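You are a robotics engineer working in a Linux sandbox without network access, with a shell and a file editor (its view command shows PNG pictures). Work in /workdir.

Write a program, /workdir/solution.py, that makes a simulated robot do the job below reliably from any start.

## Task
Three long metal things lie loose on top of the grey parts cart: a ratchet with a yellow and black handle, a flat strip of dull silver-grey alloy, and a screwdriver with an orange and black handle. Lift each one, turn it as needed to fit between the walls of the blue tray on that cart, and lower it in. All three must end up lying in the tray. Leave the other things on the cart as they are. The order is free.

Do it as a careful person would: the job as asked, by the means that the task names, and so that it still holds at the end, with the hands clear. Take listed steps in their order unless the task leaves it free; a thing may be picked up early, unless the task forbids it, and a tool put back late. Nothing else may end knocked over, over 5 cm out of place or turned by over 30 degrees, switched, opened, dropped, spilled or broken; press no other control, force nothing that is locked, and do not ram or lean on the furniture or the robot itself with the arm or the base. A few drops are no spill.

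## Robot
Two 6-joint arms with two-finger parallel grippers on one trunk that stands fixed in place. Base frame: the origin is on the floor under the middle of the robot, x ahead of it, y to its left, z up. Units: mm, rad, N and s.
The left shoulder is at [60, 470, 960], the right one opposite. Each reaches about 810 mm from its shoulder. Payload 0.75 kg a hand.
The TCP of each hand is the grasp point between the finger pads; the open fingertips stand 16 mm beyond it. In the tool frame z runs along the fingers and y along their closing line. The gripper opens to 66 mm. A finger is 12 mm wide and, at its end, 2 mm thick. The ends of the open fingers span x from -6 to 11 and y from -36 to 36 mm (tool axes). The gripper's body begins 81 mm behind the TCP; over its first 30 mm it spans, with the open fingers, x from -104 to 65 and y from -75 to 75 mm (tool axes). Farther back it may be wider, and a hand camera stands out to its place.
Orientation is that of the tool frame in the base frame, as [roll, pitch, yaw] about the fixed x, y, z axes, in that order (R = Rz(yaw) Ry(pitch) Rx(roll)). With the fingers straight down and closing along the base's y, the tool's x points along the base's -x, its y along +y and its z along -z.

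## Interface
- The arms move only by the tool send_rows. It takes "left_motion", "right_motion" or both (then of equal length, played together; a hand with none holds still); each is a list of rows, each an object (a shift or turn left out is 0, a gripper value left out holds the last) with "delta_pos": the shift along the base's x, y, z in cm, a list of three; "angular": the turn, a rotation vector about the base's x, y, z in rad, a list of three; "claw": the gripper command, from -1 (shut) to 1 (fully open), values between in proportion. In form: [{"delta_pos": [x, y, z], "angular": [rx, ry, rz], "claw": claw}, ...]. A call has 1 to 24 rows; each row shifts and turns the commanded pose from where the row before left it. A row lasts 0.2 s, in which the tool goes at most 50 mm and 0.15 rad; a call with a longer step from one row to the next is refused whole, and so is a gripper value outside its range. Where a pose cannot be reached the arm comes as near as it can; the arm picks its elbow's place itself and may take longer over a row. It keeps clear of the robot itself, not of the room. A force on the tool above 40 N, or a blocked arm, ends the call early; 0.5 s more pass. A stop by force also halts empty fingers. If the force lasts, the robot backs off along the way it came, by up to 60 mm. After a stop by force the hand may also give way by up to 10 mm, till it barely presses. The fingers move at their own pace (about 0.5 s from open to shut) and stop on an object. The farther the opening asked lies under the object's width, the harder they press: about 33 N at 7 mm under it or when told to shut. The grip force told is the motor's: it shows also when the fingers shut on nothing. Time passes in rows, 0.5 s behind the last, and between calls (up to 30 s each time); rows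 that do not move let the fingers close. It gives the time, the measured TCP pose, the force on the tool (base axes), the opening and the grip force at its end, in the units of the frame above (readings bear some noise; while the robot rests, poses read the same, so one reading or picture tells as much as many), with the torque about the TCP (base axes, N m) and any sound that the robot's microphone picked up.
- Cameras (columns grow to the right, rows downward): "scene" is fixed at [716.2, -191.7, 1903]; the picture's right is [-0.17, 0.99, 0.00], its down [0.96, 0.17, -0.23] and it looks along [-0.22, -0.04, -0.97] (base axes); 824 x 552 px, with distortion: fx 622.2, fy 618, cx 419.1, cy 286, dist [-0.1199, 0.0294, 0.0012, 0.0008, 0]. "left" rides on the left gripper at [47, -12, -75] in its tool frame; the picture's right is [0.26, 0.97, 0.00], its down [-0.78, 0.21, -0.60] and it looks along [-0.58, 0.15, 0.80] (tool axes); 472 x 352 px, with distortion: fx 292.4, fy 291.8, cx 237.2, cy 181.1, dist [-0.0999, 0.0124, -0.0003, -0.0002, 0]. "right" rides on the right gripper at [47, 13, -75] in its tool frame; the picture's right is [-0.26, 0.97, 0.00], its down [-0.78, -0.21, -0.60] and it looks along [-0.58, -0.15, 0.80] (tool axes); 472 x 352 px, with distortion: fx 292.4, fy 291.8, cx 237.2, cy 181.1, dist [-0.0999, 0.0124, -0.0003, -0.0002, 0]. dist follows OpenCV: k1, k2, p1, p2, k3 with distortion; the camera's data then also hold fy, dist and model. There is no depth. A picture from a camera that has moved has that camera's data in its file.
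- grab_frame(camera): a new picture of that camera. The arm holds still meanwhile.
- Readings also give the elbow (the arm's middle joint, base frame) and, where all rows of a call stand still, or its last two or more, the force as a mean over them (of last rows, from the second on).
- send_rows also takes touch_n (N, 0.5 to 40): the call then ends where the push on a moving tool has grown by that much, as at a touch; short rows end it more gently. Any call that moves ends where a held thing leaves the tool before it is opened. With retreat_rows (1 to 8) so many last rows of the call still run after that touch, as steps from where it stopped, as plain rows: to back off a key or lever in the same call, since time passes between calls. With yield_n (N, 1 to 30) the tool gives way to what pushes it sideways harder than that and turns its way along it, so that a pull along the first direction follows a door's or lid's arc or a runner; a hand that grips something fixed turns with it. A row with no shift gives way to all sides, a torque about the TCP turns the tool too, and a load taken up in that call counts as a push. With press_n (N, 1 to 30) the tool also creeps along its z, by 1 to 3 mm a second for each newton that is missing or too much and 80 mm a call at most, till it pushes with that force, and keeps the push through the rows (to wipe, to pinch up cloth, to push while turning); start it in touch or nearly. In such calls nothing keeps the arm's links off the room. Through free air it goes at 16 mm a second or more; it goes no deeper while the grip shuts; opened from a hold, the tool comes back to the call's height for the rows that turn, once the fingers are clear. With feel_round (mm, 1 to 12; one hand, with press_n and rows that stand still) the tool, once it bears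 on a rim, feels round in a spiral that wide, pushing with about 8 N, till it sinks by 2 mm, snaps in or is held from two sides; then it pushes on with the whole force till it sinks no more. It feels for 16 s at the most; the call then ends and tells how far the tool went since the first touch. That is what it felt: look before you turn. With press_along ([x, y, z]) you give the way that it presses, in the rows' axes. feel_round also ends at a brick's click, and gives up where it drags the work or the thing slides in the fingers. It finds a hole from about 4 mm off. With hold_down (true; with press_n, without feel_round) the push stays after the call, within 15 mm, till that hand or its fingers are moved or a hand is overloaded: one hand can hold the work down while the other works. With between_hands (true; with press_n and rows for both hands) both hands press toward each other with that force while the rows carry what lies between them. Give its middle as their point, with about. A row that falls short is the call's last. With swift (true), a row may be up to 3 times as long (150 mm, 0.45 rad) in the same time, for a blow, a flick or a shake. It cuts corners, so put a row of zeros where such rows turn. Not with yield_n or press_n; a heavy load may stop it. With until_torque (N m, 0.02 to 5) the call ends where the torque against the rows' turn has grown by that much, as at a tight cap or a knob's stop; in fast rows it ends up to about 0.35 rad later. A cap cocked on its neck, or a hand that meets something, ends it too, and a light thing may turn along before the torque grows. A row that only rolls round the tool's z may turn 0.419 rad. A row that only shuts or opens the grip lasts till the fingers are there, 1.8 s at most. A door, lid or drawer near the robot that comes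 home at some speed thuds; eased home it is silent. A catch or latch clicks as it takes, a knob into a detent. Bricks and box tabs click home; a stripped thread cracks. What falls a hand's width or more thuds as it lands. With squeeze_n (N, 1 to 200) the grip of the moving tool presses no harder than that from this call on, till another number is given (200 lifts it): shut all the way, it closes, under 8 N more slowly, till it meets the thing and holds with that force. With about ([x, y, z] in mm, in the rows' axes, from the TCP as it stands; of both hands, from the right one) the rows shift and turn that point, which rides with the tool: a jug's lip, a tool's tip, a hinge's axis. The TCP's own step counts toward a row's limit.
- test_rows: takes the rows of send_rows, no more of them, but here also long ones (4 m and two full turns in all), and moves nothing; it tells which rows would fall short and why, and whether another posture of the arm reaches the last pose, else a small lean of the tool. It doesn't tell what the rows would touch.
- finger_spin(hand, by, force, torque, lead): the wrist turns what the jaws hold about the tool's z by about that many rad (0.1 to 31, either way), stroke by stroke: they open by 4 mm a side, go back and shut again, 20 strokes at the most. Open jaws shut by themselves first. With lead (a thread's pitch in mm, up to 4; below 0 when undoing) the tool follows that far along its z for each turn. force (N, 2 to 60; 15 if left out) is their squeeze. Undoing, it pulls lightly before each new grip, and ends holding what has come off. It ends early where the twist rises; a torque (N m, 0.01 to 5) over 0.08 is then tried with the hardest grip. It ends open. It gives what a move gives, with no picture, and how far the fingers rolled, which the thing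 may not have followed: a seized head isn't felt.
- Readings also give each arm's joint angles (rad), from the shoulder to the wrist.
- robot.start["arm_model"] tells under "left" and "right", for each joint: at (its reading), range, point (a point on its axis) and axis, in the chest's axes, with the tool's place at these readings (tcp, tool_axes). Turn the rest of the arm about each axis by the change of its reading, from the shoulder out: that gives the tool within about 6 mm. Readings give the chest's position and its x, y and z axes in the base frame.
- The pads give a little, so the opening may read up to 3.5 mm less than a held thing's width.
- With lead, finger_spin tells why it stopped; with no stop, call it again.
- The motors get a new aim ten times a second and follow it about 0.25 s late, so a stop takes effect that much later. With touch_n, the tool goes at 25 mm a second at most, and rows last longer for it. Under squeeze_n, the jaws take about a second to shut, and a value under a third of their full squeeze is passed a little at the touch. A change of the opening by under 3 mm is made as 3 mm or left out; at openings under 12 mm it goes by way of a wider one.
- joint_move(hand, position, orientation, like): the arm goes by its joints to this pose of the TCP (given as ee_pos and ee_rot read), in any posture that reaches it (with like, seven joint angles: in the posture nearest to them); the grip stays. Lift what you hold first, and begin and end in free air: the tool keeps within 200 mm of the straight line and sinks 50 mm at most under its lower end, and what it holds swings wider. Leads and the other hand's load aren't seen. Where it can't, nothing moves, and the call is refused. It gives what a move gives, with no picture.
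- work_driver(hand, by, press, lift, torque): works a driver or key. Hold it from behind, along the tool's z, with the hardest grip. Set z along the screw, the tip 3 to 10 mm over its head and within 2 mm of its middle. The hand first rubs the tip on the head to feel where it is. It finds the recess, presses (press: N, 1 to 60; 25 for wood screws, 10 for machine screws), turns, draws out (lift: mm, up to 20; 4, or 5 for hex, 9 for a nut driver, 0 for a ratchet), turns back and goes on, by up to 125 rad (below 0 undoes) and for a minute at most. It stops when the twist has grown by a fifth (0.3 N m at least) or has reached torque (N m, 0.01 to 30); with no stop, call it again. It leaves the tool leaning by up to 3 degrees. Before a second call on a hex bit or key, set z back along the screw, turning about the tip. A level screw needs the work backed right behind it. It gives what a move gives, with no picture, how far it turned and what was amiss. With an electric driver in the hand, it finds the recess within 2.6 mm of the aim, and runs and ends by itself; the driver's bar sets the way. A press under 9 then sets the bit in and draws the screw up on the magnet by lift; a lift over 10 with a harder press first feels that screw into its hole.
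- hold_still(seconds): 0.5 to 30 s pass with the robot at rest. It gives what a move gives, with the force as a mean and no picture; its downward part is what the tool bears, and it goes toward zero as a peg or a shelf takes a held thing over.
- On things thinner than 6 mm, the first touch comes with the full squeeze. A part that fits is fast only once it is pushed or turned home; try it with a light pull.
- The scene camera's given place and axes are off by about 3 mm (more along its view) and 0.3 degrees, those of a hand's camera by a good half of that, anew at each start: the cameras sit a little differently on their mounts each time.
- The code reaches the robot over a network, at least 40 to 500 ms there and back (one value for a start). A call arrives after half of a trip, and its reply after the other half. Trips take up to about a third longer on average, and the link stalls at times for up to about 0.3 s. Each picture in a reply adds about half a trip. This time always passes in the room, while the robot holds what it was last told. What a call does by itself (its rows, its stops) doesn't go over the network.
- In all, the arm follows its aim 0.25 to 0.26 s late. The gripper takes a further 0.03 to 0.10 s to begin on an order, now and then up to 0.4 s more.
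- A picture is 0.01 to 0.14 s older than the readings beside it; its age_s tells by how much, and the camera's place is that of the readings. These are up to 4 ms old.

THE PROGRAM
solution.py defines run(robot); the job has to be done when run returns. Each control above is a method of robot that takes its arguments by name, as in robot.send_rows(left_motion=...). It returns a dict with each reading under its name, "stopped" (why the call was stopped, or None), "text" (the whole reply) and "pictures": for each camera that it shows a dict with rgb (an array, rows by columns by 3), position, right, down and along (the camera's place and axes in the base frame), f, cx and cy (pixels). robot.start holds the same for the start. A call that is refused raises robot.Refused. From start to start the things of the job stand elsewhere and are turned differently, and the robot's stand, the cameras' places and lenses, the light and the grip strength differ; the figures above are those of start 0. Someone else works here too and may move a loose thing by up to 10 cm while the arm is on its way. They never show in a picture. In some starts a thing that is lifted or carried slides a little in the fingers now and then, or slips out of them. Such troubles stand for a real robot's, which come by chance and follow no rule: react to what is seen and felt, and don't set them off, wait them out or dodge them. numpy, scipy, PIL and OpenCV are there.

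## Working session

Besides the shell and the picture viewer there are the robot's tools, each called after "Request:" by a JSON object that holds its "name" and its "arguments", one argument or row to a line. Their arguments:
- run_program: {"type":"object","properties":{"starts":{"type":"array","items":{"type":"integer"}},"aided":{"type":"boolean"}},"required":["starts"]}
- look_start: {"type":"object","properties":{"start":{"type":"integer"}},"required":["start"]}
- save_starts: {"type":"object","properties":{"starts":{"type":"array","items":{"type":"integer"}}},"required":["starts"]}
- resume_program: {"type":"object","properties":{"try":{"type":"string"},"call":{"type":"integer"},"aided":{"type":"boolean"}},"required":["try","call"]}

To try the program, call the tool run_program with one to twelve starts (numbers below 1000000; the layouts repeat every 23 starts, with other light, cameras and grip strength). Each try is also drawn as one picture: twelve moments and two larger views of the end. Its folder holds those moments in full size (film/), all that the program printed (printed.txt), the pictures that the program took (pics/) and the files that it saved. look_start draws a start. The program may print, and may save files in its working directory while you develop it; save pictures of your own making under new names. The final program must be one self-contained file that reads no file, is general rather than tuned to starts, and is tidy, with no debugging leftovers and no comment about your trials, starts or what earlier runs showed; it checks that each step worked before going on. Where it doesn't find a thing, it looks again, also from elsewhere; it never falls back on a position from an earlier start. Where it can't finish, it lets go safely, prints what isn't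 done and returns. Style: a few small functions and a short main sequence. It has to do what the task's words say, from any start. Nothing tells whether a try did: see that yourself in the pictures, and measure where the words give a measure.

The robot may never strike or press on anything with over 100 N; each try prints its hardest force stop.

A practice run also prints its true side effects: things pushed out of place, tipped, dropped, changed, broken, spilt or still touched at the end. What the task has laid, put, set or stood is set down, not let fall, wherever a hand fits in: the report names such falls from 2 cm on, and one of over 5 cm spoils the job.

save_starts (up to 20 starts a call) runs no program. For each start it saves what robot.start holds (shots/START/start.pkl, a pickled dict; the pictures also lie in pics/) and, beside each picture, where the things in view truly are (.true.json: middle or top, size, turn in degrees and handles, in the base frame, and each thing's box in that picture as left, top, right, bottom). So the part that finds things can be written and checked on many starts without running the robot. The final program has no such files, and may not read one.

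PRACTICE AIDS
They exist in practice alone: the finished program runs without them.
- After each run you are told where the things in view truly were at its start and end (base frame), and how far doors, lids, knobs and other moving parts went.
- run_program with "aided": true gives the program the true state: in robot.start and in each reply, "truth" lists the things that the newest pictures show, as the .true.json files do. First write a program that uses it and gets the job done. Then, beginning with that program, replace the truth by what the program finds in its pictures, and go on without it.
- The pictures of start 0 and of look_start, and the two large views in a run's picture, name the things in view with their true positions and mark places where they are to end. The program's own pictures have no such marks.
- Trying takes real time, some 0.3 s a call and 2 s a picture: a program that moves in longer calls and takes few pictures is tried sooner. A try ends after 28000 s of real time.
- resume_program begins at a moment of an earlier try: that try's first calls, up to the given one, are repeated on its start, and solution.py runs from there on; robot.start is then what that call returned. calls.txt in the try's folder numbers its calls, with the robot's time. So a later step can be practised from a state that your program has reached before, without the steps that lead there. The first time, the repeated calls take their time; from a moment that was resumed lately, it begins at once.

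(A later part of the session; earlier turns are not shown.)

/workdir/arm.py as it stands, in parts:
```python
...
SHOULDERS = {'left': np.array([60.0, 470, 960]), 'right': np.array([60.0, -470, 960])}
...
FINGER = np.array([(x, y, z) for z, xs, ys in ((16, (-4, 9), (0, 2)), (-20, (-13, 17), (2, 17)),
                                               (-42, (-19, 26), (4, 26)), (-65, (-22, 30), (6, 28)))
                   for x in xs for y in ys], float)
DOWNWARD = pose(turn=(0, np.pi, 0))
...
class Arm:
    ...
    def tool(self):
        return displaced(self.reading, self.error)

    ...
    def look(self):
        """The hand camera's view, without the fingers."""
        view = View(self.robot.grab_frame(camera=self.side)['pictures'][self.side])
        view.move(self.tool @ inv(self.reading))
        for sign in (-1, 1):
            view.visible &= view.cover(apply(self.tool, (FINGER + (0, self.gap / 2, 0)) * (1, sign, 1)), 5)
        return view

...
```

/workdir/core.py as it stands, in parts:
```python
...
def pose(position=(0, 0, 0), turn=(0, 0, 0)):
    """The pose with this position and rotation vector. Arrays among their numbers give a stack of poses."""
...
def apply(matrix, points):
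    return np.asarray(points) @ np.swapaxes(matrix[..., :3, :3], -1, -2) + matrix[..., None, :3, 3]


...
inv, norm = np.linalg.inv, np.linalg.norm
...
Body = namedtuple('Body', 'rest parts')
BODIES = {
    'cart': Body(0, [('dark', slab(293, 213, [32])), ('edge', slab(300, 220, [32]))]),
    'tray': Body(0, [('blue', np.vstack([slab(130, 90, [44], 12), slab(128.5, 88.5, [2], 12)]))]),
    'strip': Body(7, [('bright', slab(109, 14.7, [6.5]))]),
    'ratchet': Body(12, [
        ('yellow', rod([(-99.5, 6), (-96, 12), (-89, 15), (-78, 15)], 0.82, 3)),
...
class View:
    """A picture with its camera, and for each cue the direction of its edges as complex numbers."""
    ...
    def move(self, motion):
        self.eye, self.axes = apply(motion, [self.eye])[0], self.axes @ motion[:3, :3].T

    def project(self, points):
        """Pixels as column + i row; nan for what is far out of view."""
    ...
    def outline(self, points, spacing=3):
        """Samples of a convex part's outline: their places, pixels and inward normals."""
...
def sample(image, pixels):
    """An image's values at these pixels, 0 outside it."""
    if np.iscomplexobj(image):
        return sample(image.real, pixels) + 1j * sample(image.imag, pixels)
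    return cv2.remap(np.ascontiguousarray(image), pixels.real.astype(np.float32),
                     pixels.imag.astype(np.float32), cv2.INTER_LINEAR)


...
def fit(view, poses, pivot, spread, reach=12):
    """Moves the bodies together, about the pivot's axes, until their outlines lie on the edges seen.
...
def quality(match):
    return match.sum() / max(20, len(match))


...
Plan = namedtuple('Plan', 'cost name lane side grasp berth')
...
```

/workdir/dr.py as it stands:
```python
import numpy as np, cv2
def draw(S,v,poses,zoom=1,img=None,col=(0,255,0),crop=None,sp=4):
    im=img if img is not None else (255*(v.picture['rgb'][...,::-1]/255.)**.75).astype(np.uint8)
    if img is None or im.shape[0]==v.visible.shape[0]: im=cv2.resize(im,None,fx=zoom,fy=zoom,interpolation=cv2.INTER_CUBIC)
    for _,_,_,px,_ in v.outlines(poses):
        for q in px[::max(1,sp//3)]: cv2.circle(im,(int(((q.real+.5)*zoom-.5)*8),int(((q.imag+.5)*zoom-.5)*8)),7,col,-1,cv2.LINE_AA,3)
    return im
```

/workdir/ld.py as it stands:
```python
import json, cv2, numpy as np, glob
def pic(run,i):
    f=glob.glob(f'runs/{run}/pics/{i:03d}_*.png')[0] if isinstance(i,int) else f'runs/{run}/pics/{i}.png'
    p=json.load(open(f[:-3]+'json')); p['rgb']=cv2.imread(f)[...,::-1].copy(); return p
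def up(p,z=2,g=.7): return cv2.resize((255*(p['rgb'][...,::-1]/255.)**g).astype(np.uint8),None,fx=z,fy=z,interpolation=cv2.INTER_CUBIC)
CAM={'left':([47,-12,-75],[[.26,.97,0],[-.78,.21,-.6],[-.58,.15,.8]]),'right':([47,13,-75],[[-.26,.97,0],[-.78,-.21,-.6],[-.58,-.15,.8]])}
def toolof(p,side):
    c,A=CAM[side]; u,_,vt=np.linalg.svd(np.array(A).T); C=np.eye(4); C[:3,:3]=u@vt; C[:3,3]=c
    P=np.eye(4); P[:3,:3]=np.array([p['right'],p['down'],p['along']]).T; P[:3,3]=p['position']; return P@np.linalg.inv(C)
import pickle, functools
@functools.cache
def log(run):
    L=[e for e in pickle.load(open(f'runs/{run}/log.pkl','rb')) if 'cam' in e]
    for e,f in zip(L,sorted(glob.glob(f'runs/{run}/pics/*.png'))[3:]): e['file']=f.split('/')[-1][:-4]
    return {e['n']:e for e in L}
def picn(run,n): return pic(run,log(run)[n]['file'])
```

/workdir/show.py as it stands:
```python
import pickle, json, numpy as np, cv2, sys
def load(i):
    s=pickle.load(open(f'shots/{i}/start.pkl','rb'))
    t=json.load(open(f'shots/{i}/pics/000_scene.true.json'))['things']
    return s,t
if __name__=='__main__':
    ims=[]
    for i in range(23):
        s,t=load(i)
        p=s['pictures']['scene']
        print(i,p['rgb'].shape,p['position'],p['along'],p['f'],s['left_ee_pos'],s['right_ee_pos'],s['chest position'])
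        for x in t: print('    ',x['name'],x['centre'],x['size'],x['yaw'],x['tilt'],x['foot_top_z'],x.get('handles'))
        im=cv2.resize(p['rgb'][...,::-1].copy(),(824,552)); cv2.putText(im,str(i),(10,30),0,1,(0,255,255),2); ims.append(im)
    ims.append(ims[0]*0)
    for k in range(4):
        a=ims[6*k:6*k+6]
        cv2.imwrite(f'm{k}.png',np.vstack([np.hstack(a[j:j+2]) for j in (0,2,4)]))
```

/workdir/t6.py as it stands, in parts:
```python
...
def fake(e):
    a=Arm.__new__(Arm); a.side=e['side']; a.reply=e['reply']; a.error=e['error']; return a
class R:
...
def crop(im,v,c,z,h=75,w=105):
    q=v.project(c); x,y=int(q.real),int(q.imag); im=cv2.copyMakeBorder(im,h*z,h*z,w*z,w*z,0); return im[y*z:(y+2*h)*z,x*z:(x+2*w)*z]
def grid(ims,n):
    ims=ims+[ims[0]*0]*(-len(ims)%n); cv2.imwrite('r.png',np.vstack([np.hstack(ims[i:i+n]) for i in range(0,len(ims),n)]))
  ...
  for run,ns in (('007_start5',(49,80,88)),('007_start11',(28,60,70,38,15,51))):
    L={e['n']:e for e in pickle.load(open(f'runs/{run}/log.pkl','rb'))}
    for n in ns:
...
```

```bash
cd /workdir && sed -i "s/extra=\[l for l in t.split('\\\\n')/extra=[l for l in t.split('\\\\n')/" debug.py; sed 's/ [a-z]* joints allow.*//' runs/009_start11/trace.txt | cut -c1-200 | head -175
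```

```text
      TRUE ratchet (622.0, -78.0, 804.0) uvz [ 0.  0. 16.] yaw 0.0 tilt 0 z 0.0..33.0
      TRUE tray (516.0, 42.0, 811.0) uvz [ 0.  0. 23.] yaw -48.0 tilt 0 z 0.0..45.0
      TRUE strip (673.0, 128.0, 795.0) uvz [ 41.1 174.2   7. ] yaw 0.0 tilt 0 z 0.0..14.0
      TRUE screwdriver (412.0, -104.0, 803.0) uvz [  38.9 -175.    15. ] yaw 0.0 tilt 0 z 0.0..31.0
    #1 l rows 9 z 283.6 slack [ -3. -22.   9.   4.] F [12.7 -3.9  5.6] gap 66.0 st 397  
        want [27.6 321.7 -8.3 | -0.6 -0.4 0.1] miss [2.2 2.2 11.6 | -1.6 0.2 0.1]
    #2 r rows 8 z 279.1 slack [  3. -22.  -9.   4.] F [ -0.2   0.4 -10. ] gap 66.0 st 395  
        want [-30.5 288.4 77.2 | -1.4 -1.6 -0.0] miss [3.6 -0.9 7.1 | -1.4 -0.2 -0.2]
  find #3 cart 0.61 [ 644.2 -102.8  788. ] 131.5
  find #3 tray 0.87 [518.8  42.  788. ] 41.9
  find #3 strip 0.92 [674.4 126.6 795. ] 131.5
  find #3 ratchet 0.49 [626.6 -79.  800. ] -139.0
  find #3 screwdriver 0.51 [ 409.  -107.7  803. ] -52.9
PLAN #3 strip  49.8 l s  60 p -26 at   3   5 | st 570 tw  148 r   2 c -0 | st 553 tw  -60 r  22 c 10
    #4 l rows 2 z 283.6 slack [ -3. -22.   9.   4.] F [12.8 -2.4  5.5] gap 45.9 st 397  
    #5 l rows 24 z 152.0 slack [ 3. 22. -9. -4.] F [-15.4   6.8  -0.9] gap 45.9 st 491  
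    #6 l rows 9 z 106.3 slack [ 3. 22. -9. -4.] F [-21.7   9.7  -0.4] gap 45.9 st 552  
        want [309.0 -222.3 -164.9 | -27.8 17.7 128.7] miss [1.6 2.6 -12.4 | 0.6 1.3 -0.5]
    #7 l rows 4 z 95.3 slack [ 3. 13.  9. -4.] F [ 9.3 -4.   3.5] gap 45.9 st 547  
        want [-0.2 -4.4 -12.1 | -0.6 -1.3 0.5] miss [0.2 -0.4 1.1 | -0.1 0.2 -0.0]
   locate #8 err [-6.8 -12.6 -8.0 | 5.6 -2.0 -0.9] {'cart': (0.48, 171), 'tray': (0.67, 86), 'strip': (0.61, 131)}
    #9 l rows 10 z 66.8 slack [-3. 22. -9.  4.] F [-20.6   4.8   0.7] gap 45.9 st 555  
        want [14.6 2.4 -20.0 | -5.5 1.8 0.9] miss [0.2 -0.4 -0.5 | 0.3 0.2 0.2]
   locate #10 err [-8.1 -14.0 -6.8 | 6.2 -2.3 -0.9] {'cart': (0.51, 185), 'tray': (0.42, 71), 'strip': (0.66, 154)}
    #11 l rows 5 z 44.7 slack [ 3. 22. -9. -4.] F [-22.1   8.1   2.8] gap 45.9 st 561  
        want [7.9 -6.9 -23.1 | -0.8 0.1 -0.2] miss [-0.0 0.0 -0.2 | 0.4 -0.1 0.2]
   locate #12 err [-7.4 -14.0 -5.6 | 6.6 -2.9 -0.8] {'cart': (0.39, 203), 'tray': (0.35, 68), 'strip': (0.67, 183)}
    #13 l rows 4 z 38.8 slack [ 3. 22. -9.  4.] F [-25.7   9.1   9.9] gap 45.6 st 567  
        want [4.6 -7.1 -18.9 | -0.7 0.8 -0.3] miss [0.7 -1.9 11.8 | -0.8 -0.9 -0.3]
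    #14 l rows 3 z 38.5 slack [ 3. 22. -9.  4.] F [-21.4   6.9  15.1] gap 45.3 st 570  
        want [-0.7 1.9 -11.8 | 0.8 0.9 0.3] miss [3.4 -4.1 11.5 | -0.7 -1.0 -0.3]
    #15 l rows 3 z 37.7 slack [-3. 22.  9. -4.] F [ 7.3 -6.2 22.4] gap 44.6 st 568  
        want [-3.4 4.1 -11.5 | 0.7 1.0 0.3] miss [3.9 -3.9 10.7 | -0.7 -1.7 -0.0]
    #16 l rows 3 z 26.3 slack [-3. 22.  9.  4.] F [-20.5   1.2  20.6] gap 44.3 st 568  
        want [-3.9 3.9 -10.7 | 0.7 1.7 0.0] miss [-6.1 -7.2 -0.7 | 0.3 0.7 -0.9]
      TRUE ratchet (626.0, -82.0, 804.0) uvz [165.8  -1.2  16. ] yaw -90.0 tilt 0 z 0.0..33.0
      TRUE tray (519.0, 38.0, 811.0) uvz [-0.  0. 23.] yaw -48.0 tilt 0 z 0.0..45.0
      TRUE strip (677.0, 124.0, 795.0) uvz [ 41.8 175.    7. ] yaw 0.0 tilt 0 z 0.0..14.0
      TRUE screwdriver (415.0, -108.0, 803.0) uvz [  38.9 -175.    15. ] yaw 0.0 tilt 0 z 0.0..31.0
   slide #17 strip -8.0 guess in tray [172.3 -41.    7. ]
    #18 l rows 2 z 22.4 slack [-3. 22.  9.  4.] F [ 1.5 -6.5 19.9] gap 38.8 st 568  
    #19 l rows 3 z 22.3 slack [-3. 22. -9. -4.] F [ 22.4 -10.7   0.6] gap 39.7 st 571  stops so far: 1, the hardest at 40 N stopped in row 3 (left hand): the force on the tool passed its limit at 40 N
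        want [9.5 3.3 -4.4 | -0.3 -1.1 0.8] miss [-6.5 -8.7 4.3 | -0.4 0.9 -0.3]
    #20 l rows 2 z 21.2 slack [-3. 22. -9. -4.] F [ 28.1 -10.9   0.6] gap 32.2 st 570  stops so far: 1, the hardest at 40 N
    #21 l rows 15 z 100.3 slack [ -3. -22.  -9.   4.] F [ -4.8   1.1 -10.8] gap 31.6 st 586  stops so far: 1, the hardest at 40 N
        want [7.6 8.2 76.8 | 0.4 -1.0 0.2] miss [3.6 0.8 2.3 | 0.1 0.6 -0.1]
  pick True 21
    #22 l rows 24 z 106.7 slack [  3. -22.   9.  -4.] F [ 29.1 -17.9  -1.6] gap 31.6 st 579  stops so far: 1, the hardest at 40 N
    #23 l rows 24 z 111.0 slack [  3. -22.   9.  -4.] F [ 23.3 -23.   -1.6] gap 31.6 st 569  stops so far: 1, the hardest at 40 N
    #24 l rows 24 z 104.4 slack [  3. -22.   9.  -4.] F [ 6.5 -9.9 -4.7] gap 31.6 st 556  stops so far: 1, the hardest at 40 N
        want [-168.4 -161.0 2.7 | -21.9 2.7 89.2] miss [-0.8 1.0 1.4 | 8.7 -7.5 2.1]
      TRUE ratchet (630.0, -86.0, 804.0) uvz [166.4  -0.5  16. ] yaw -90.0 tilt 0 z 0.0..33.0
      TRUE tray (523.0, 34.0, 811.0) uvz [ 0.  0. 23.] yaw -48.0 tilt 0 z 0.0..45.0
      TRUE strip (532.0, 66.0, 901.0) uvz [-17.8  28.1 113. ] yaw 92.0 tilt 22 z 92.0..134.0
      TRUE screwdriver (419.0, -113.0, 803.0) uvz [  39.7 -175.6   15. ] yaw 0.0 tilt 0 z 0.0..31.0
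   inhand #25 [10.0 3.5 1.0 | -0.0 -1.4 -1.1]
   locate #25 err [-10.7 -7.4 3.1 | 2.9 -6.9 0.7] {'cart': (0.31, 47), 'tray': (0.74, 120), 'ratch': (0.51, 94), 'screw': (0.16, 98)}
   slide #26 strip -11.9 guess in tray [  6.3  16.9 113.8]
    #27 l rows 18 z 87.4 slack [-3. 22. -9.  4.] F [-17.5  23.2  -2. ] gap 31.6 st 566  stops so far: 1, the hardest at 40 N
        want [4.1 -7.6 -30.2 | -4.9 11.4 -3.9] miss [0.5 -1.4 4.5 | 0.1 -0.1 -0.1]
    #28 l rows 2 z 82.7 slack [-3. -3.  9. -4.] F [ 11.4 -14.1   1. ] gap 31.3 st 564  stops so far: 1, the hardest at 40 N
        want [-0.5 1.4 -4.5 | -0.1 0.1 0.1] miss [0.5 0.4 -0.2 | 0.2 -0.1 0.0]
      TRUE strip (537.0, 57.0, 854.0) uvz [-7.7 25.8 66. ] yaw 89.0 tilt 18 z 45.0..87.0
   inhand #29 [10.4 3.3 1.7 | -0.0 -3.2 -1.2]
   locate #29 err [-7.3 -5.8 0.3 | 2.3 -5.1 1.4] {'tray': (0.82, 98), 'ratch': (0.5, 149), 'screw': (0.22, 105)}
   slide #30 strip -12.1 guess in tray [ 6.8  4.6 66.3]
    #31 l rows 9 z 51.1 slack [ 3. 22.  9. -4.] F [-3.1  5.4  5. ] gap 31.3 st 554  stops so far: 1, the hardest at 40 N
        want [-3.9 -2.0 -27.0 | 0.4 -1.8 -0.7] miss [0.2 1.7 -1.8 | 0.0 -0.0 -0.4]
    #32 l rows 1 z 51.4 slack [ 3. 22. -9.  4.] F [-15.5  21.1  -0.7] gap 31.3 st 557  stops so far: 1, the hardest at 40 N
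        want [-0.2 -1.7 1.8 | -0.0 0.0 0.4] miss [-1.0 -0.1 -1.5 | -0.2 0.3 0.7]
      TRUE strip (531.0, 56.0, 837.0) uvz [-11.   20.7  49. ] yaw 92.0 tilt 21 z 28.0..70.0
   inhand #33 [10.9 3.7 1.4 | 0.0 -9.6 0.0]
   locate #33 err [-7.3 -6.5 1.7 | 2.3 -5.4 1.2] {'tray': (0.84, 64), 'ratch': (0.3, 122), 'screw': (0.25, 62)}
   slide #34 strip -24.7 guess in tray [ 1.6  5.3 40.7]
    #35 l rows 5 z 35.8 slack [-3. 22.  9. -4.] F [ 2.9 -6.   5. ] gap 31.3 st 555  stops so far: 1, the hardest at 40 N
        want [1.0 0.9 -19.9 | 0.2 -0.0 -0.5] miss [0.7 -0.9 2.9 | 0.1 -0.2 -0.4]
    #36 l rows 4 z 33.1 slack [-3. 22.  9. -4.] F [ 1.1 -3.9 15.5] gap 31.3 st 554  stops so far: 1, the hardest at 40 N
        want [-0.7 0.9 -15.9 | -0.1 0.2 0.4] miss [3.3 -1.7 13.2 | -0.5 -1.1 -0.5]
  put True 36
    #37 l rows 2 z 23.6 slack [-3. 22.  9. -4.] F [ 5.1 -9.5  9.5] gap 39.4 st 553  stops so far: 1, the hardest at 40 N
    #38 l rows 15 z 118.7 slack [  3. -22.  -9.   4.] F [ 3.3 -3.5 -6.9] gap 39.4 st 553  stops so far: 1, the hardest at 40 N
        want [-38.2 -1.0 98.6 | 0.0 0.0 0.0] miss [2.3 -5.8 -3.5 | 0.2 0.6 0.2]
    #39 l rows 24 z 246.3 slack [ -3. -22.  -9.   4.] F [11.8 -7.6  2.9] gap 39.4 st 396  stops so far: 1, the hardest at 40 N
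    #40 l rows 9 z 296.2 slack [ -3. -22.  -9.   4.] F [ 1.9 -1.  -8.5] gap 39.4 st 402  stops so far: 1, the hardest at 40 N
        want [-135.5 418.2 153.3 | -38.0 15.1 128.4] miss [6.7 -1.0 24.2 | 2.9 -10.2 2.6]
      TRUE strip (531.0, 56.0, 820.0) uvz [-12.4  20.6  32. ] yaw 91.0 tilt 11 z 4.0..60.0
  find #41 cart 0.61 [ 651.5 -110.9  788. ] 131.5
  find #41 tray 0.79 [525.9  33.4 788. ] 41.9
  find #41 strip 0.83 [535.2  54.5 795. ] 42.1
  find #41 ratchet 0.49 [633.8 -87.2 800. ] -139.1
  find #41 screwdriver 0.51 [ 416.5 -116.3  803. ] -51.3
PLAN #41 screw  21.4 r s -43 p  18 at  -4 -44 | st 534 tw -112 r  -3 c  2 | st 572 tw  -10 r -11 c  6
    #42 r rows 2 z 280.1 slack [  3. -22.  -9.   4.] F [-4.  -1.  -3.1] gap 45.9 st 396  stops so far: 1, the hardest at 40 N
    #43 r rows 24 z 112.4 slack [ 3. 22. -9.  4.] F [-15.7 -23.7  -4.1] gap 45.9 st 564  stops so far: 1, the hardest at 40 N
        want [72.8 363.6 -153.3 | -9.0 -15.5 -50.3] miss [4.1 -2.7 -14.4 | 0.1 2.1 0.2]
    #44 r rows 5 z 100.8 slack [  3. -22.   9.  -4.] F [17.5 27.4  0.3] gap 45.9 st 558  stops so far: 1, the hardest at 40 N
        want [-3.4 1.4 -10.4 | -0.1 -2.1 -0.2] miss [0.9 -0.3 -1.2 | -0.1 0.2 -0.2]
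   locate #45 err [5.2 3.2 1.7 | -2.5 -0.8 -1.6] {'cart': (0.59, 275), 'tray': (0.69, 30), 'strip': (0.7, 36), 'screw': (0.35, 191)}
    #46 r rows 8 z 74.3 slack [ -3. -22.   9.  -4.] F [13.7 22.8 -2. ] gap 45.9 st 533  stops so far: 1, the hardest at 40 N
        want [-1.5 -10.9 -29.1 | 2.5 0.6 1.8] miss [-1.4 -0.5 0.9 | 0.1 -0.3 -0.1]
    #47 r rows 1 z 75.0 slack [-3. 22. -9.  4.] F [-14.4 -21.2  -0.9] gap 45.9 st 535  stops so far: 1, the hardest at 40 N
        want [1.4 0.5 -0.9 | -0.1 0.3 0.1] miss [-0.3 -0.3 1.6 | 0.1 0.1 -0.1]
   locate #48 err [3.4 2.9 2.7 | -2.3 -1.3 -1.2] {'cart': (0.6, 275), 'tray': (0.67, 30), 'strip': (0.85, 32), 'screw': (0.37, 222)}
    #49 r rows 5 z 49.0 slack [-3. 22.  9. -4.] F [2.  4.7 6. ] gap 45.9 st 532  stops so far: 1, the hardest at 40 N
        want [5.9 -6.0 -26.4 | -0.3 0.4 -0.3] miss [1.1 -0.3 -0.6 | -0.2 -0.0 0.0]
   locate #50 err [3.0 -0.6 1.9 | -1.5 -2.1 -1.1] {'cart': (0.56, 284), 'tray': (0.38, 30), 'strip': (0.01, 2), 'screw': (0.34, 257)}
    #51 r rows 4 z 31.4 slack [-3. 22. -9. -4.] F [-10.7 -13.7   4.1] gap 45.9 st 533  stops so far: 1, the hardest at 40 N
        want [2.4 -1.4 -17.6 | -0.5 0.8 -0.1] miss [0.3 1.1 0.8 | 0.5 -0.0 0.0]
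   slide #52 screwdriver -0.7 guess in tray [-181.4  -38.2   15. ]
    #53 r rows 2 z 30.2 slack [-3. 22. -9. -4.] F [-10.8 -16.5   3.3] gap 40.0 st 533  stops so far: 1, the hardest at 40 N
    #54 r rows 2 z 20.9 slack [-3. 22.  9. -4.] F [0.4 0.5 4.8] gap 40.0 st 530  stops so far: 1, the hardest at 40 N
        want [1.5 -3.4 -9.1 | -0.4 -0.1 0.0] miss [-0.5 -1.2 -0.2 | -0.1 -0.2 -0.1]
    #55 r rows 2 z 20.0 slack [-3. 22.  9. -4.] F [-13.1 -18.1   3.8] gap 31.0 st 530  stops so far: 1, the hardest at 40 N
    #56 r rows 15 z 98.6 slack [  1. -22.  -9.   4.] F [ -0.8  -2.6 -10.3] gap 31.0 st 550  stops so far: 1, the hardest at 40 N
        want [0.7 2.2 81.1 | 0.4 -0.1 0.1] miss [2.6 5.4 -2.5 | -0.2 0.2 -0.4]
  pick True 56
    #57 r rows 24 z 100.6 slack [-3. 22. -9. -4.] F [-24.8 -25.4  -2.9] gap 30.4 st 594  stops so far: 1, the hardest at 40 N
    #58 r rows 1 z 101.0 slack [-3. 22. -9. -4.] F [-24.5 -25.   -3.4] gap 30.4 st 596  stops so far: 1, the hardest at 40 N
        want [127.3 46.4 4.8 | -9.3 -1.6 93.9] miss [-1.6 0.5 -2.4 | -4.1 2.5 -0.1]
      TRUE screwdriver (547.0, 7.0, 884.0) uvz [34.7 -0.3 96. ] yaw 91.0 tilt 11 z 72.0..120.0
   inhand #59 [1.1 -0.8 -2.4 | 0.0 -1.9 -1.5]
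   locate #59 err [4.8 0.4 2.0 | -0.6 -2.7 -2.4] {'cart': (0.63, 59), 'tray': (0.26, 6), 'strip': (0.81, 65), 'ratch': (0.28, 146)}
   slide #60 screwdriver 0.0 guess in tray [ -3.3 -44.4  94.1]
    #61 r rows 8 z 91.2 slack [ -3. -22.   9.  -4.] F [-17.6 -19.3  -5.1] gap 30.4 st 593  stops so far: 2, the hardest at 40 N stopped in row 3 (right hand): the force on the tool passed its limit at
        want [-0.2 -1.6 -17.7 | 3.2 -1.9 1.4] miss [0.0 1.2 7.8 | -2.9 1.8 -1.0]
    #62 r rows 6 z 69.0 slack [ -3. -22.   9.  -4.] F [-21.3 -23.6  -3.3] gap 30.4 st 586  stops so far: 3, the hardest at 40 N stopped in row 5 (right hand): the force on the tool passed its limit at
        want [-0.0 -1.2 -7.8 | 2.9 -1.8 1.0] miss [-3.1 -0.4 -14.4 | -2.9 2.1 -0.5]
    #63 r rows 5 z 58.8 slack [ -3. -22.   9.  -4.] F [-8.  -9.1 -1.7] gap 30.4 st 582  stops so far: 4, the hardest at 40 N stopped in row 5 (right hand): the force on the tool passed its limit at 40
        want [3.1 0.4 14.4 | 2.9 -2.1 0.5] miss [-3.2 -0.3 -24.6 | -2.1 1.8 0.3]
    #64 r rows 6 z 61.4 slack [ -3. -22.   9.  -4.] F [26.5 29.5 -2.8] gap 30.4 st 580  stops so far: 4, the hardest at 40 N
        want [3.2 0.3 24.6 | 2.1 -1.8 -0.3] miss [-2.9 -1.2 -22.0 | -1.8 1.4 -0.0]
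      TRUE screwdriver (543.0, 5.0, 845.0) uvz [33.5 -4.6 57. ] yaw 93.0 tilt 10 z 35.0..79.0
   inhand #65 [-1.1 -0.5 -2.1 | 0.0 -2.7 -1.3]
   locate #65 err [4.0 1.5 -0.6 | 0.2 -2.6 -0.9] {'cart': (0.59, 88), 'tray': (0.89, 99), 'strip': (0.64, 65), 'ratch': (0.2, 120)}
   slide #66 screwdriver -0.0 guess in tray [ -7.1 -40.8  53.1]
    #67 r rows 5 z 51.0 slack [ -2. -22.   9.  -4.] F [14.6 15.6  1. ] gap 30.4 st 577  stops so far: 4, the hardest at 40 N
        want [3.7 0.1 -5.4 | 1.0 -1.4 -1.5] miss [-0.1 -0.8 -2.4 | -0.2 0.2 0.1]
      TRUE screwdriver (547.0, 4.0, 838.0) uvz [36.9 -2.3 50. ] yaw 92.0 tilt 10 z 31.0..69.0
   inhand #68 [-0.8 -0.9 -1.6 | 0.0 -2.7 -1.1]
   locate #68 err [4.4 1.6 -0.7 | 0.5 -2.6 -0.4] {'cart': (0.57, 88), 'tray': (0.91, 104), 'strip': (0.66, 68), 'ratch': (0.22, 103)}
   slide #69 screwdriver 0.0 guess in tray [ -4.5 -44.7  46.4]
    #70 r rows 4 z 23.4 slack [ 3. 22.  9. -4.] F [2.  1.3 8.4] gap 30.4 st 576  stops so far: 4, the hardest at 40 N
        want [-0.3 0.8 -17.5 | -0.1 -0.2 -0.6] miss [-3.4 -0.0 -10.0 | -0.8 0.9 0.5]
    #71 r rows 3 z 23.3 slack [ -3. -22.   9.  -4.] F [12.2 13.  -6.3] gap 30.4 st 576  stops so far: 4, the hardest at 40 N
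        want [3.4 0.0 10.0 | 0.8 -0.9 -0.5] miss [-0.8 -1.9 -10.1 | -0.5 0.7 -0.6]
    #72 r rows 3 z 33.9 slack [  3. -22.   9.  -4.] F [25.8 26.7 -5.2] gap 30.4 st 577  stops so far: 4, the hardest at 40 N
        want [0.8 1.9 10.1 | 0.5 -0.7 0.6] miss [1.0 1.7 0.5 | -0.0 -0.3 0.5]
    #73 r rows 1 z 33.4 slack [ -3. -22.   9.  -4.] F [-0.8  0.3 -8.8] gap 30.4 st 575  stops so far: 4, the hardest at 40 N
        want [-1.0 -1.7 -0.5 | 0.0 0.3 -0.5] miss [-0.7 -0.4 0.0 | 0.1 -0.0 -0.3]
    #74 r rows 2 z 26.4 slack [-3. 22.  9. -4.] F [1.5 0.6 5.4] gap 30.4 st 574  stops so far: 4, the hardest at 40 N
        want [0.7 0.4 -13.0 | -0.1 0.0 0.3] miss [0.6 -0.6 6.0 | 0.1 -0.2 -0.2]
  put True 74
    #75 r rows 2 z 25.9 slack [-3. 22.  9. -4.] F [-6.1 -7.7 -0.8] gap 38.4 st 574  stops so far: 4, the hardest at 40 N
    #76 r rows 12 z 130.1 slack [  3. -22.  -9.   4.] F [-1.  -2.1 -9.2] gap 38.4 st 578  stops so far: 4, the hardest at 40 N
        want [-26.3 -6.2 104.6 | 0.0 0.0 0.0] miss [5.6 6.7 -0.4 | 0.2 -0.0 0.0]
    #77 r rows 19 z 299.5 slack [ -3. -22.   9.   4.] F [10.4  3.3  4.3] gap 38.4 st 410  stops so far: 4, the hardest at 40 N
        want [-199.7 -392.1 141.9 | 3.3 23.1 -43.3] miss [4.7 1.1 27.5 | 1.7 -2.2 -0.5]
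      TRUE screwdriver (550.0, 2.0, 807.0) uvz [40.4 -1.4 19. ] yaw 91.0 tilt 0 z 4.0..35.0
  find #78 cart 0.60 [ 651.5 -111.   788. ] 131.5
  find #78 tray 0.80 [525.8  33.2 788. ] 42.0
  find #78 strip 0.82 [535.1  54.5 795. ] 42.1
  find #78 ratchet 0.50 [634.7 -86.5 800. ] -139.1
  find #78 screwdriver 0.61 [553.1  -0.1 803. ] 43.0
PLAN #78 strip  18.4 l s  -5 p   9 at   0   1 | st 571 tw  -89 r -16 c 13 | st 542 tw  -82 r -26 c 10
    #79 l rows 2 z 295.4 slack [ -3. -22.  -9.   4.] F [-3.4  0.6 -4.4] gap 46.2 st 403  stops so far: 4, the hardest at 40 N
    #80 l rows 24 z 167.0 slack [ 3. 22. -9.  3.] F [-12.8  11.3  -2.2] gap 46.2 st 477  stops so far: 4, the hardest at 40 N
    #81 l rows 12 z 109.8 slack [ 3. 22. -9.  3.] F [-18.8  21.   -3.5] gap 46.2 st 563  stops so far: 4, the hardest at 40 N
        want [188.2 -365.6 -168.3 | 23.7 -11.9 -135.6] miss [4.3 3.3 -17.3 | 1.3 0.1 -0.1]
    #82 l rows 3 z 100.6 slack [  3. -22.   9.  -4.] F [ 22.7 -21.9  -0.8] gap 46.2 st 560  stops so far: 4, the hardest at 40 N
        want [-2.8 -3.7 -7.5 | -1.3 -0.1 0.1] miss [-0.5 -0.8 -1.7 | 0.4 -0.2 -0.1]
   locate #83 err [5.9 -3.9 0.1 | 1.3 -2.3 0.3] {'cart': (0.51, 103), 'tray': (0.74, 152), 'strip': (0.48, 172), 'ratch': (0.56, 136), 'screw': (0.28, 203)}
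    #84 l rows 6 z 74.3 slack [-3. 22.  9. -4.] F [-1.1  0.1  5.3] gap 46.2 st 557  stops so far: 4, the hardest at 40 N
        want [3.6 1.8 -26.9 | -1.7 2.5 -0.2] miss [-1.2 0.5 0.5 | -0.0 0.2 0.2]
   locate #85 err [5.7 -4.1 -0.9 | 1.3 -1.8 0.1] {'cart': (0.81, 30), 'tray': (0.68, 133), 'strip': (0.37, 189), 'ratch': (0.57, 86), 'screw': (0.24, 178)}
    #86 l rows 5 z 51.1 slack [-3. 22. -9. -4.] F [-19.   18.2   1.8] gap 46.2 st 561  stops so far: 4, the hardest at 40 N
```

View /workdir/runs/009_start8/film.png

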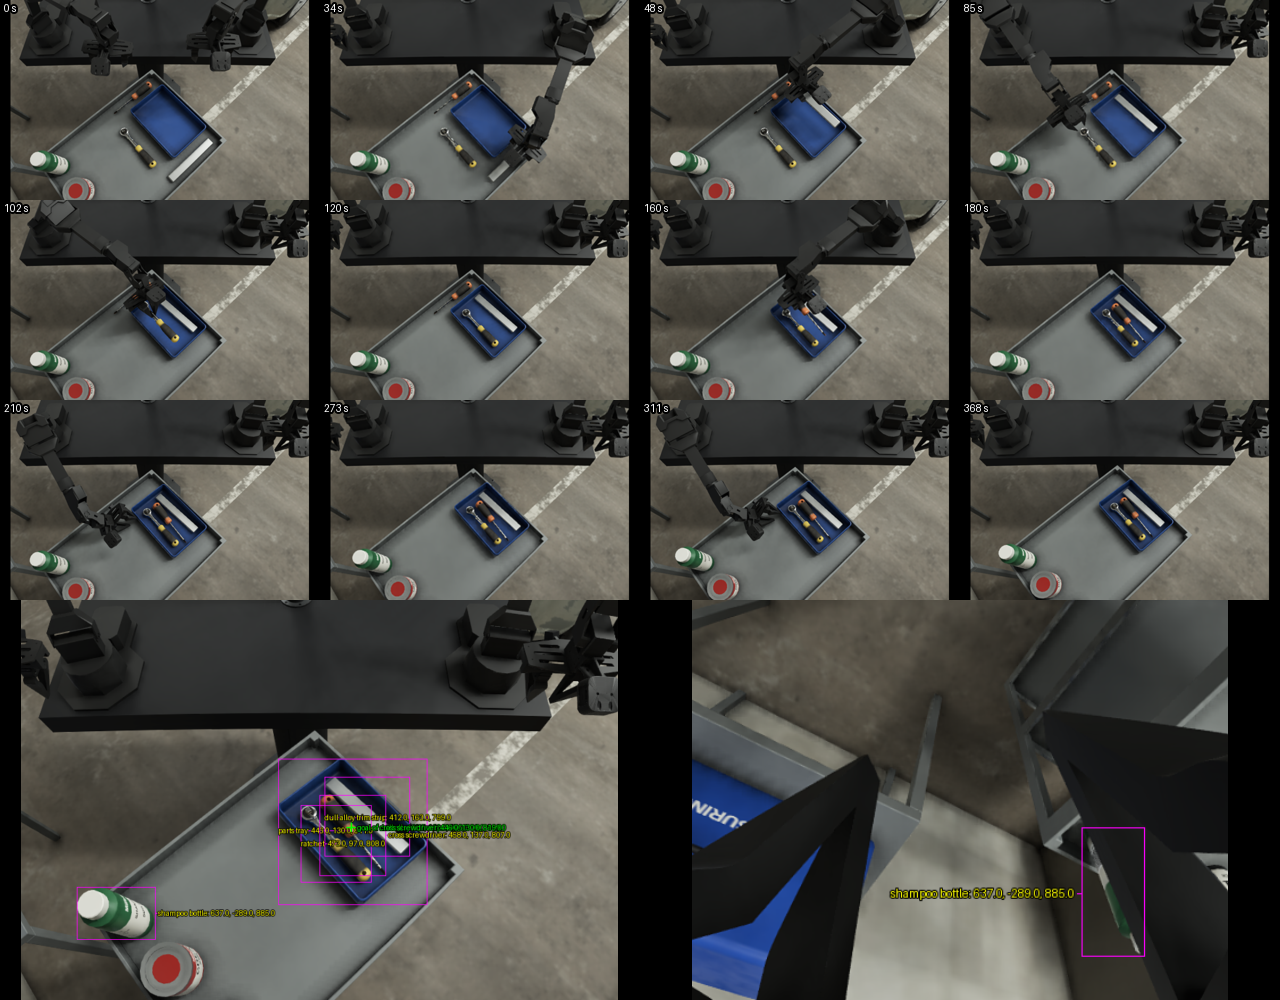

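```bash
cd /workdir && export OMP_NUM_THREADS=1 && python - <<'E'
s=open('debug.py').read()
s=s.replace("""extra=[l for l in t.split('\\n') if not l.startswith(('time','left_','right_','chest')) and 'joints allow' not in l and l.strip()]""","""extra=[l for l in t.split('\\n') if not l.startswith(('time','left_','right_','chest','stops so far')) and 'joints allow' not in l and l.strip()]""")
open('debug.py','w').write(s)
E
cat > vw.py <<'E'
"""vw.py RUN n n n: overlays of logged frames"""
import sys
from t6 import *
run=sys.argv[1]; L=log(run); ims=[]
A=[e for e in pickle.load(open(f'runs/{run}/log.pkl','rb')) if 'cam' in e]
for n in map(int,sys.argv[2:]):
    e=L[n]; a=fake(e); a.robot=R(picn(run,n)); p=Plan(*e['plan']) if e['plan'] else None
    nxt=[x for x in A if x['n']>n]
    W=dict(e['world'])
    if e['cam']!='scene':
        a.error=e.get('after',nxt[0]['error']); v=a.look()
        if e['stage']=='put': W[p.name]=a.tool@inv(p.grasp)
        im=draw(None,v,W,2); im=cv2.resize(im,(708,528),interpolation=cv2.INTER_AREA)
    else:
        v=View(picn(run,n))
        if e['stage']=='survey' and nxt: W=nxt[0]['world']
        if e['stage']=='put': W[p.name]=a.tool@inv(p.grasp)
        im=crop(draw(None,v,W,3),v,W['tray'][:3,3] if e['stage']=='survey' else a.tool[:3,3],3,88,118)
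    cv2.putText(im,str(n),(5,25),0,.8,(0,255,255),2); ims.append(im)
grid(ims,2)
E
python vw.py 009_start11 8 12 17 33
```

```text
(no output)
```

View /workdir/r.png

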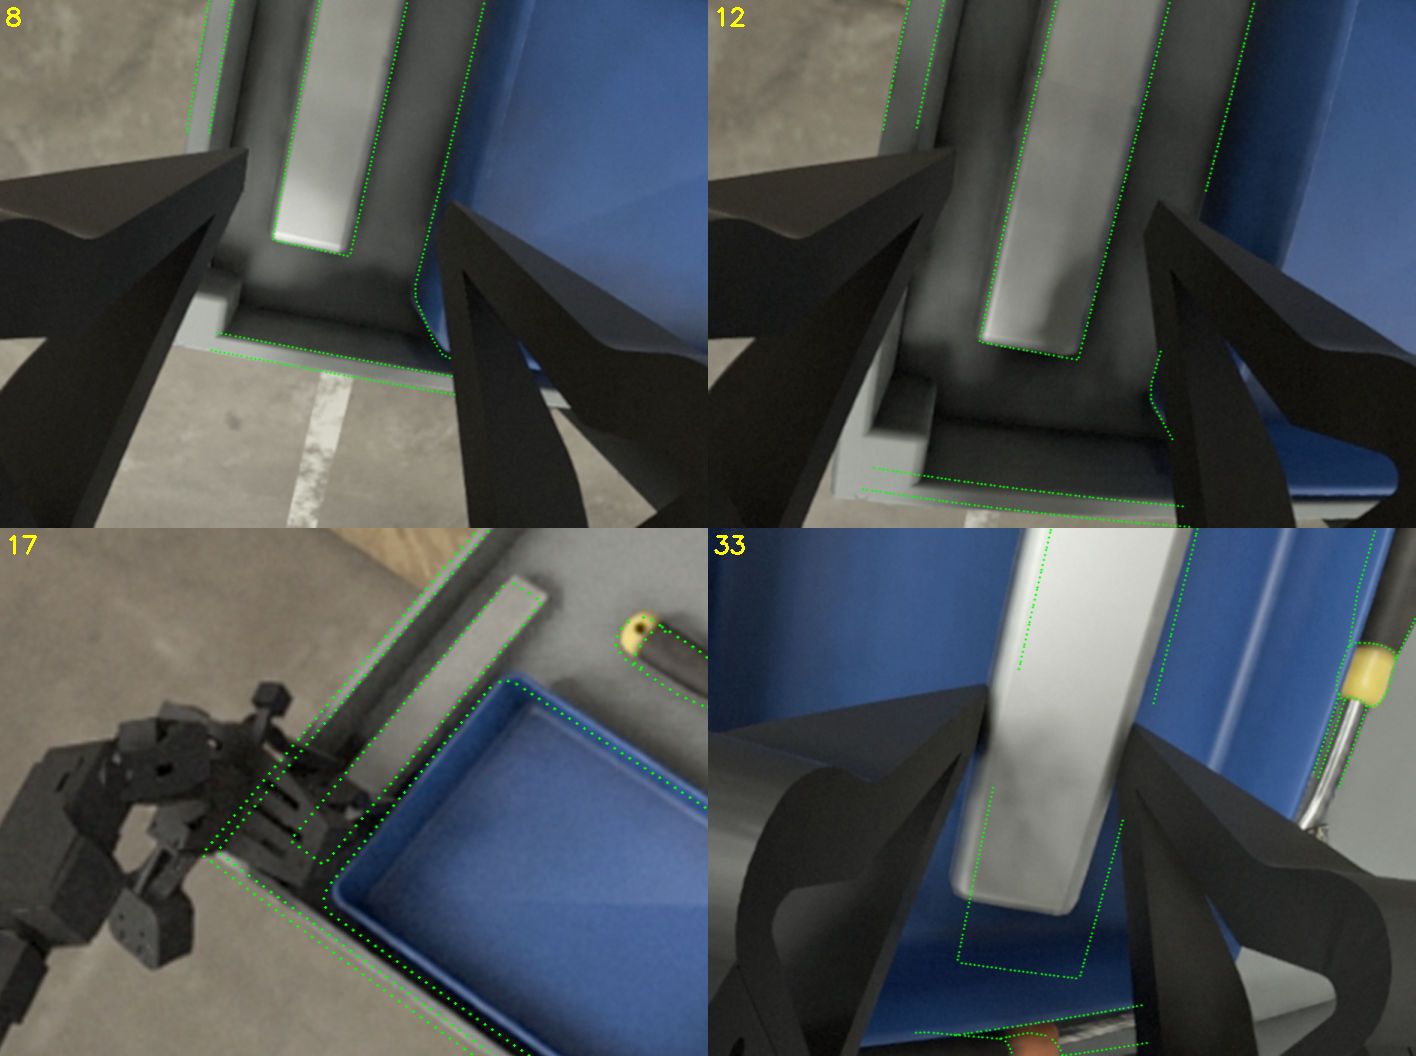

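```bash
cd /workdir && export OMP_NUM_THREADS=1 && cat > ft.py <<'E'
from t6 import *
from show import load
def tool(s,side): return pose(s[side+'_ee_pos'],Rotation.from_euler('xyz',s[side+'_ee_rot']).as_rotvec())
if __name__=='__main__':
  ims=[]
  for i,side in ((0,'left'),(11,'left'),(5,'right'),(8,'right')):
    s,_=load(i); v=View(s['pictures'][side]); T=tool(s,side); im=up(v.picture,2,.5)
    for sg in (-1,1):
        for q in v.project(apply(T,(FINGER+(0,33,0))*(1,sg,1))):
            if np.isfinite(q): cv2.circle(im,(int(q.real*2+.5),int(q.imag*2+.5)),3,(0,255,0),-1)
    ims.append(im[100:600])
  grid(ims,2)
E
python ft.py
```

```text
(no output)
```

View /workdir/r.png

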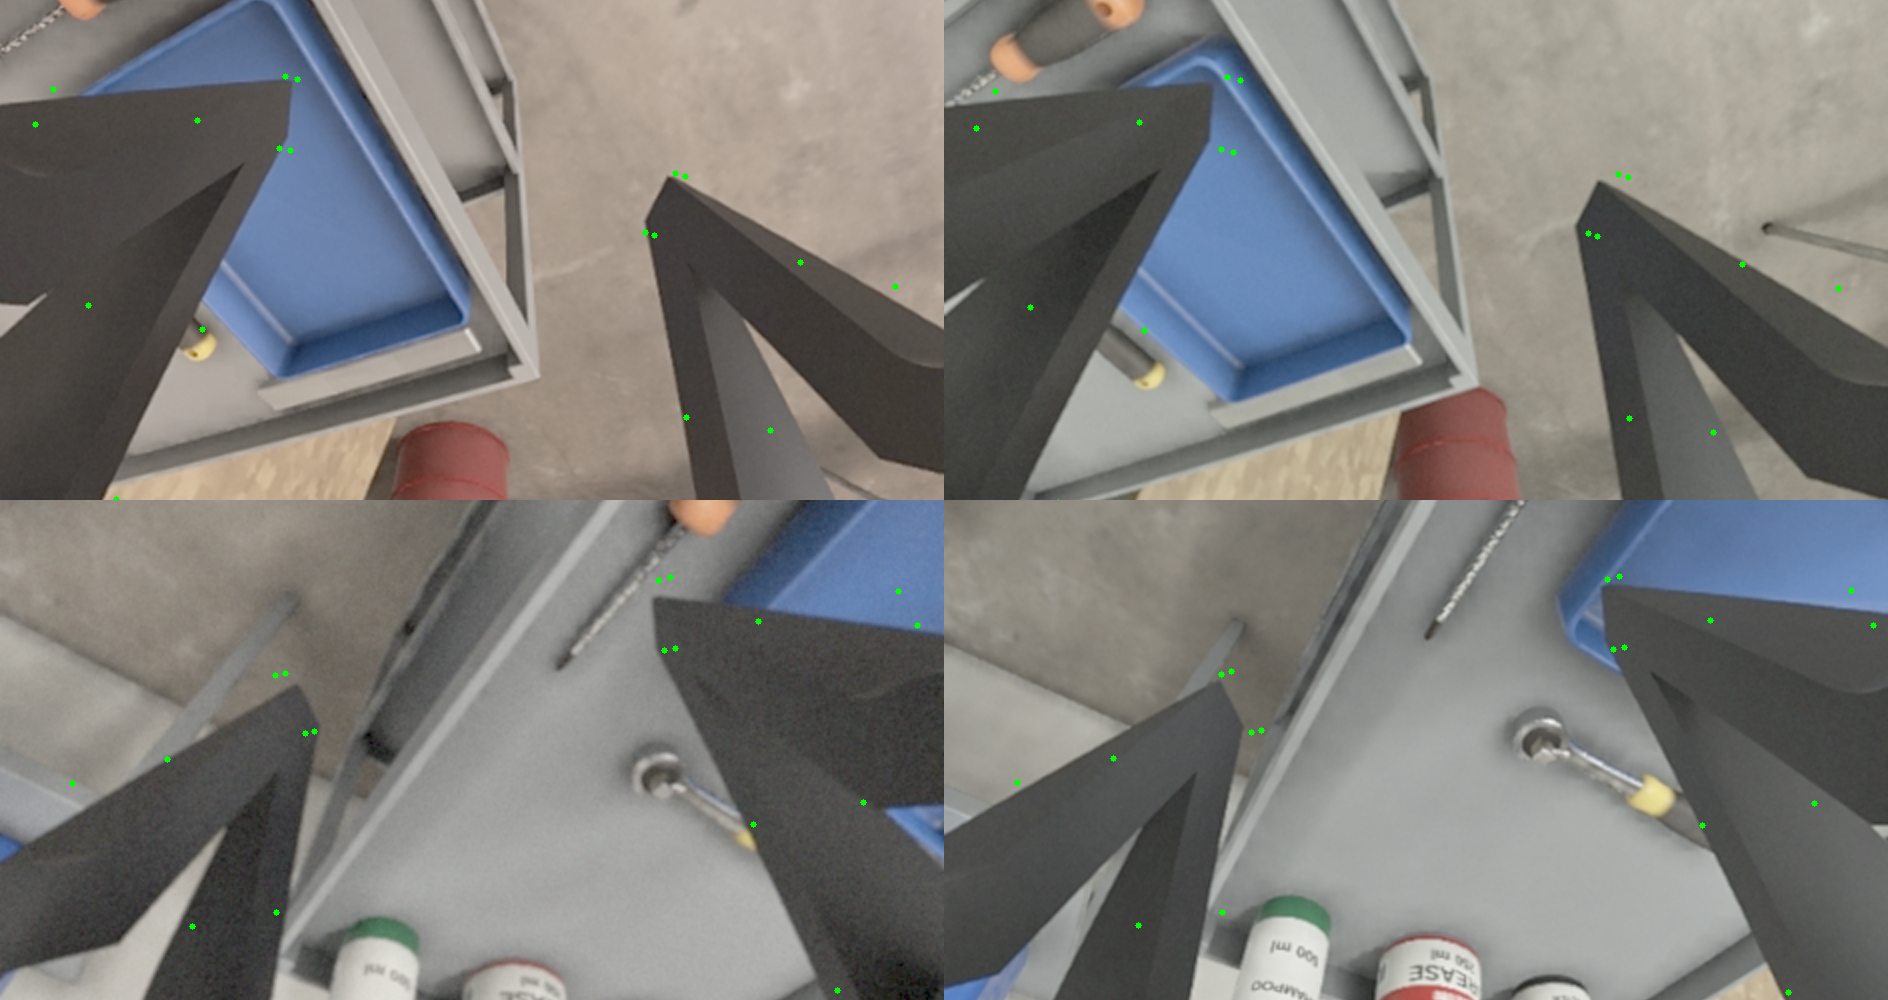

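```bash
cd /workdir && export OMP_NUM_THREADS=1 && cat > ft2.py <<'E'
from ft import *
from scipy.optimize import minimize
np.set_printoptions(precision=1,suppress=True,linewidth=200)
V=[]
for i in range(23):
    s,_=load(i)
    for side in SHOULDERS:
        v=View(s['pictures'][side]); v.edges={'dark':v.edges['dark'].astype(np.complex64)}; v.move(DOWNWARD@inv(tool(s,side))); V.append((v,s[side+'_finger_gap']))
def model(p): return np.array([(x,y,z) for z,xs,ys in ((16,p[0:2],p[2:4]),(-15,p[4:6],p[6:8])) for x in xs for y in ys])
def setb(p,g=65.9): BODIES['fingers']=Body(0,[('dark',(model(p)+(0,g/2,0))*(1,sg,1)) for sg in (-1,1)])
def score(p):
    setb(p); t=0
    for (v,g),m in zip(V,M):
        for _,pts in BODIES['fingers'].parts:
            _,px,n=v.outline(apply(m@DOWNWARD,pts),4); t+=np.maximum((sample(v.edges['dark'],px[None])[0]/n).real,0).mean()
    return -t/len(V)/2
p=np.array([-2.5,8,0,1.5,-12,16,1,14.])
for it in range(4):
    setb(p); R_=[fit(v,{'fingers':DOWNWARD},DOWNWARD,(2,2,2,0,0,0),25) for v,g in V]; M=[r[0] for r in R_]
    S=np.array([(inv(DOWNWARD)@m@DOWNWARD)[:3,3] for m in M]); Q=np.array([quality(r[1]['fingers']) for r in R_])
    print(p,'mean',S[0::2].mean(0),S[1::2].mean(0),'sd',S.std(0),'q',Q.mean().round(2),Q.min().round(2),flush=True)
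    if it==3: break
    mu=S.mean(0)*(1,0,1); M=[m@DOWNWARD@pose(-mu)@inv(DOWNWARD) for m in M]; p=p+mu[0]*np.array([1,1,0,0,1,1,0,0])
    p=minimize(score,p,method='Nelder-Mead',options=dict(maxfev=250,initial_simplex=np.vstack([p,p+.8*np.eye(8)]))).x
print(np.c_[S,Q*100].reshape(23,8))
E
time python ft2.py
```

```text
[ -2.5   8.    0.    1.5 -12.   16.    1.   14. ] mean [ 0.1 -1.6 -2.3] [ 0.5 -0.5 -2.3] sd [1.3 1.3 0.9] q 0.36 0.3
[ -1.8   8.1   0.    1.8 -11.   14.8   2.   13.7] mean [-0.3 -1.5  0.5] [ 0.5 -0.3 -0.7] sd [1.4 1.3 1.4] q 0.58 0.52
[ -1.7   8.   -0.1   2.2 -11.4  14.8   2.3  13.8] mean [-0.4 -1.5  0.6] [ 0.4 -0.3 -0.7] sd [1.4 1.3 1.4] q 0.59 0.54
[ -1.7   8.1  -0.1   2.2 -11.4  14.8   2.3  13.8] mean [-0.4 -1.5  0.6] [ 0.4 -0.3 -0.7] sd [1.4 1.3 1.4] q 0.59 0.53
[[-0.1 -1.2  0.6 61.3  0.1 -1.6 -1.9 57.2]
 [ 1.1 -1.6  0.8 57.3  1.9 -0.5 -1.5 54.1]
 [ 0.2 -3.9  0.5 57.7  1.3  1.  -0.2 58.4]
 [ 2.7 -0.7  0.3 60.   2.1  0.4 -3.3 63.2]
 [ 1.1 -0.8 -1.3 59.7  1.6  1.8 -0.7 56.4]
 [ 0.9  0.6  1.2 62.2 -3.4 -0.5  3.6 60.1]
 [-1.7 -1.5  1.6 58.5 -0.3 -0.3 -1.1 58.4]
 [-3.2 -1.4  1.7 61.6 -0.9 -1.6 -1.1 54.8]
 [-1.4 -1.8 -0.8 59.5  0.8 -1.6 -2.2 57.7]
 [-1.9 -0.1  1.5 60.4  2.2 -1.  -2.8 58.4]
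 [ 1.  -1.3  0.8 57.6  1.3 -0.6 -1.5 53.3]
 [-0.5 -4.1 -1.1 58.1  1.4  0.9  1.  55.5]
 [-0.4 -2.2  1.6 62.5 -1.4 -2.4  1.3 58.1]
 [ 0.6 -2.8  1.  59.3  0.3  1.6  0.4 63.6]
 [-1.7 -0.5  1.3 60.7  0.8  0.8 -1.9 61.6]
 [-0.6 -2.4  2.2 61.9  2.1  0.3 -1.7 59.4]
 [-0.5 -2.   1.2 58.9  0.8 -1.  -2.2 55.9]
 [-0.6 -1.1 -0.2 58.9 -1.4  1.2 -0.4 57.3]
 [-0.1 -1.4 -0.2 61.1 -0.4 -0.6  1.5 58.8]
 [-1.7 -0.8  1.3 59.1 -0.1  0.3 -0.7 61. ]
 [-1.  -0.4  0.9 61.3 -1.3 -1.9 -0.3 54.8]
 [-0.7 -1.3 -1.  62.3 -0.3  0.6  0.4 59.2]
 [-0.6 -1.2 -0.4 60.6  2.3 -2.2 -0.8 61. ]]
real	0m21.820s
user	0m21.564s
sys	0m0.212s
```

```bash
cd /workdir && export OMP_NUM_THREADS=1 && cat > ft3.py <<'E'
from ft import *
def model(p): return np.array([(x,y,z) for z,xs,ys in ((16,p[0:2],p[2:4]),(-15,p[4:6],p[6:8])) for x in xs for y in ys])
BODIES['fingers']=Body(0,[('dark',(model([-1.7,8,0,2.2,-11.4,14.8,2.3,13.8])+(0,33,0))*(1,sg,1)) for sg in (-1,1)])
ims=[]
for i,side in ((2,'left'),(11,'left'),(5,'right'),(3,'right')):
    s,_=load(i); v=View(s['pictures'][side]); T=tool(s,side)
    m,_=fit(v,{'fingers':T},T,(2,2,2,0,0,0),25); v.move(inv(m))
    ims.append(draw(None,v,{'fingers':T},2)[120:560,60:880])
grid(ims,2)
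E
python ft3.py
```

```text
(no output)
```

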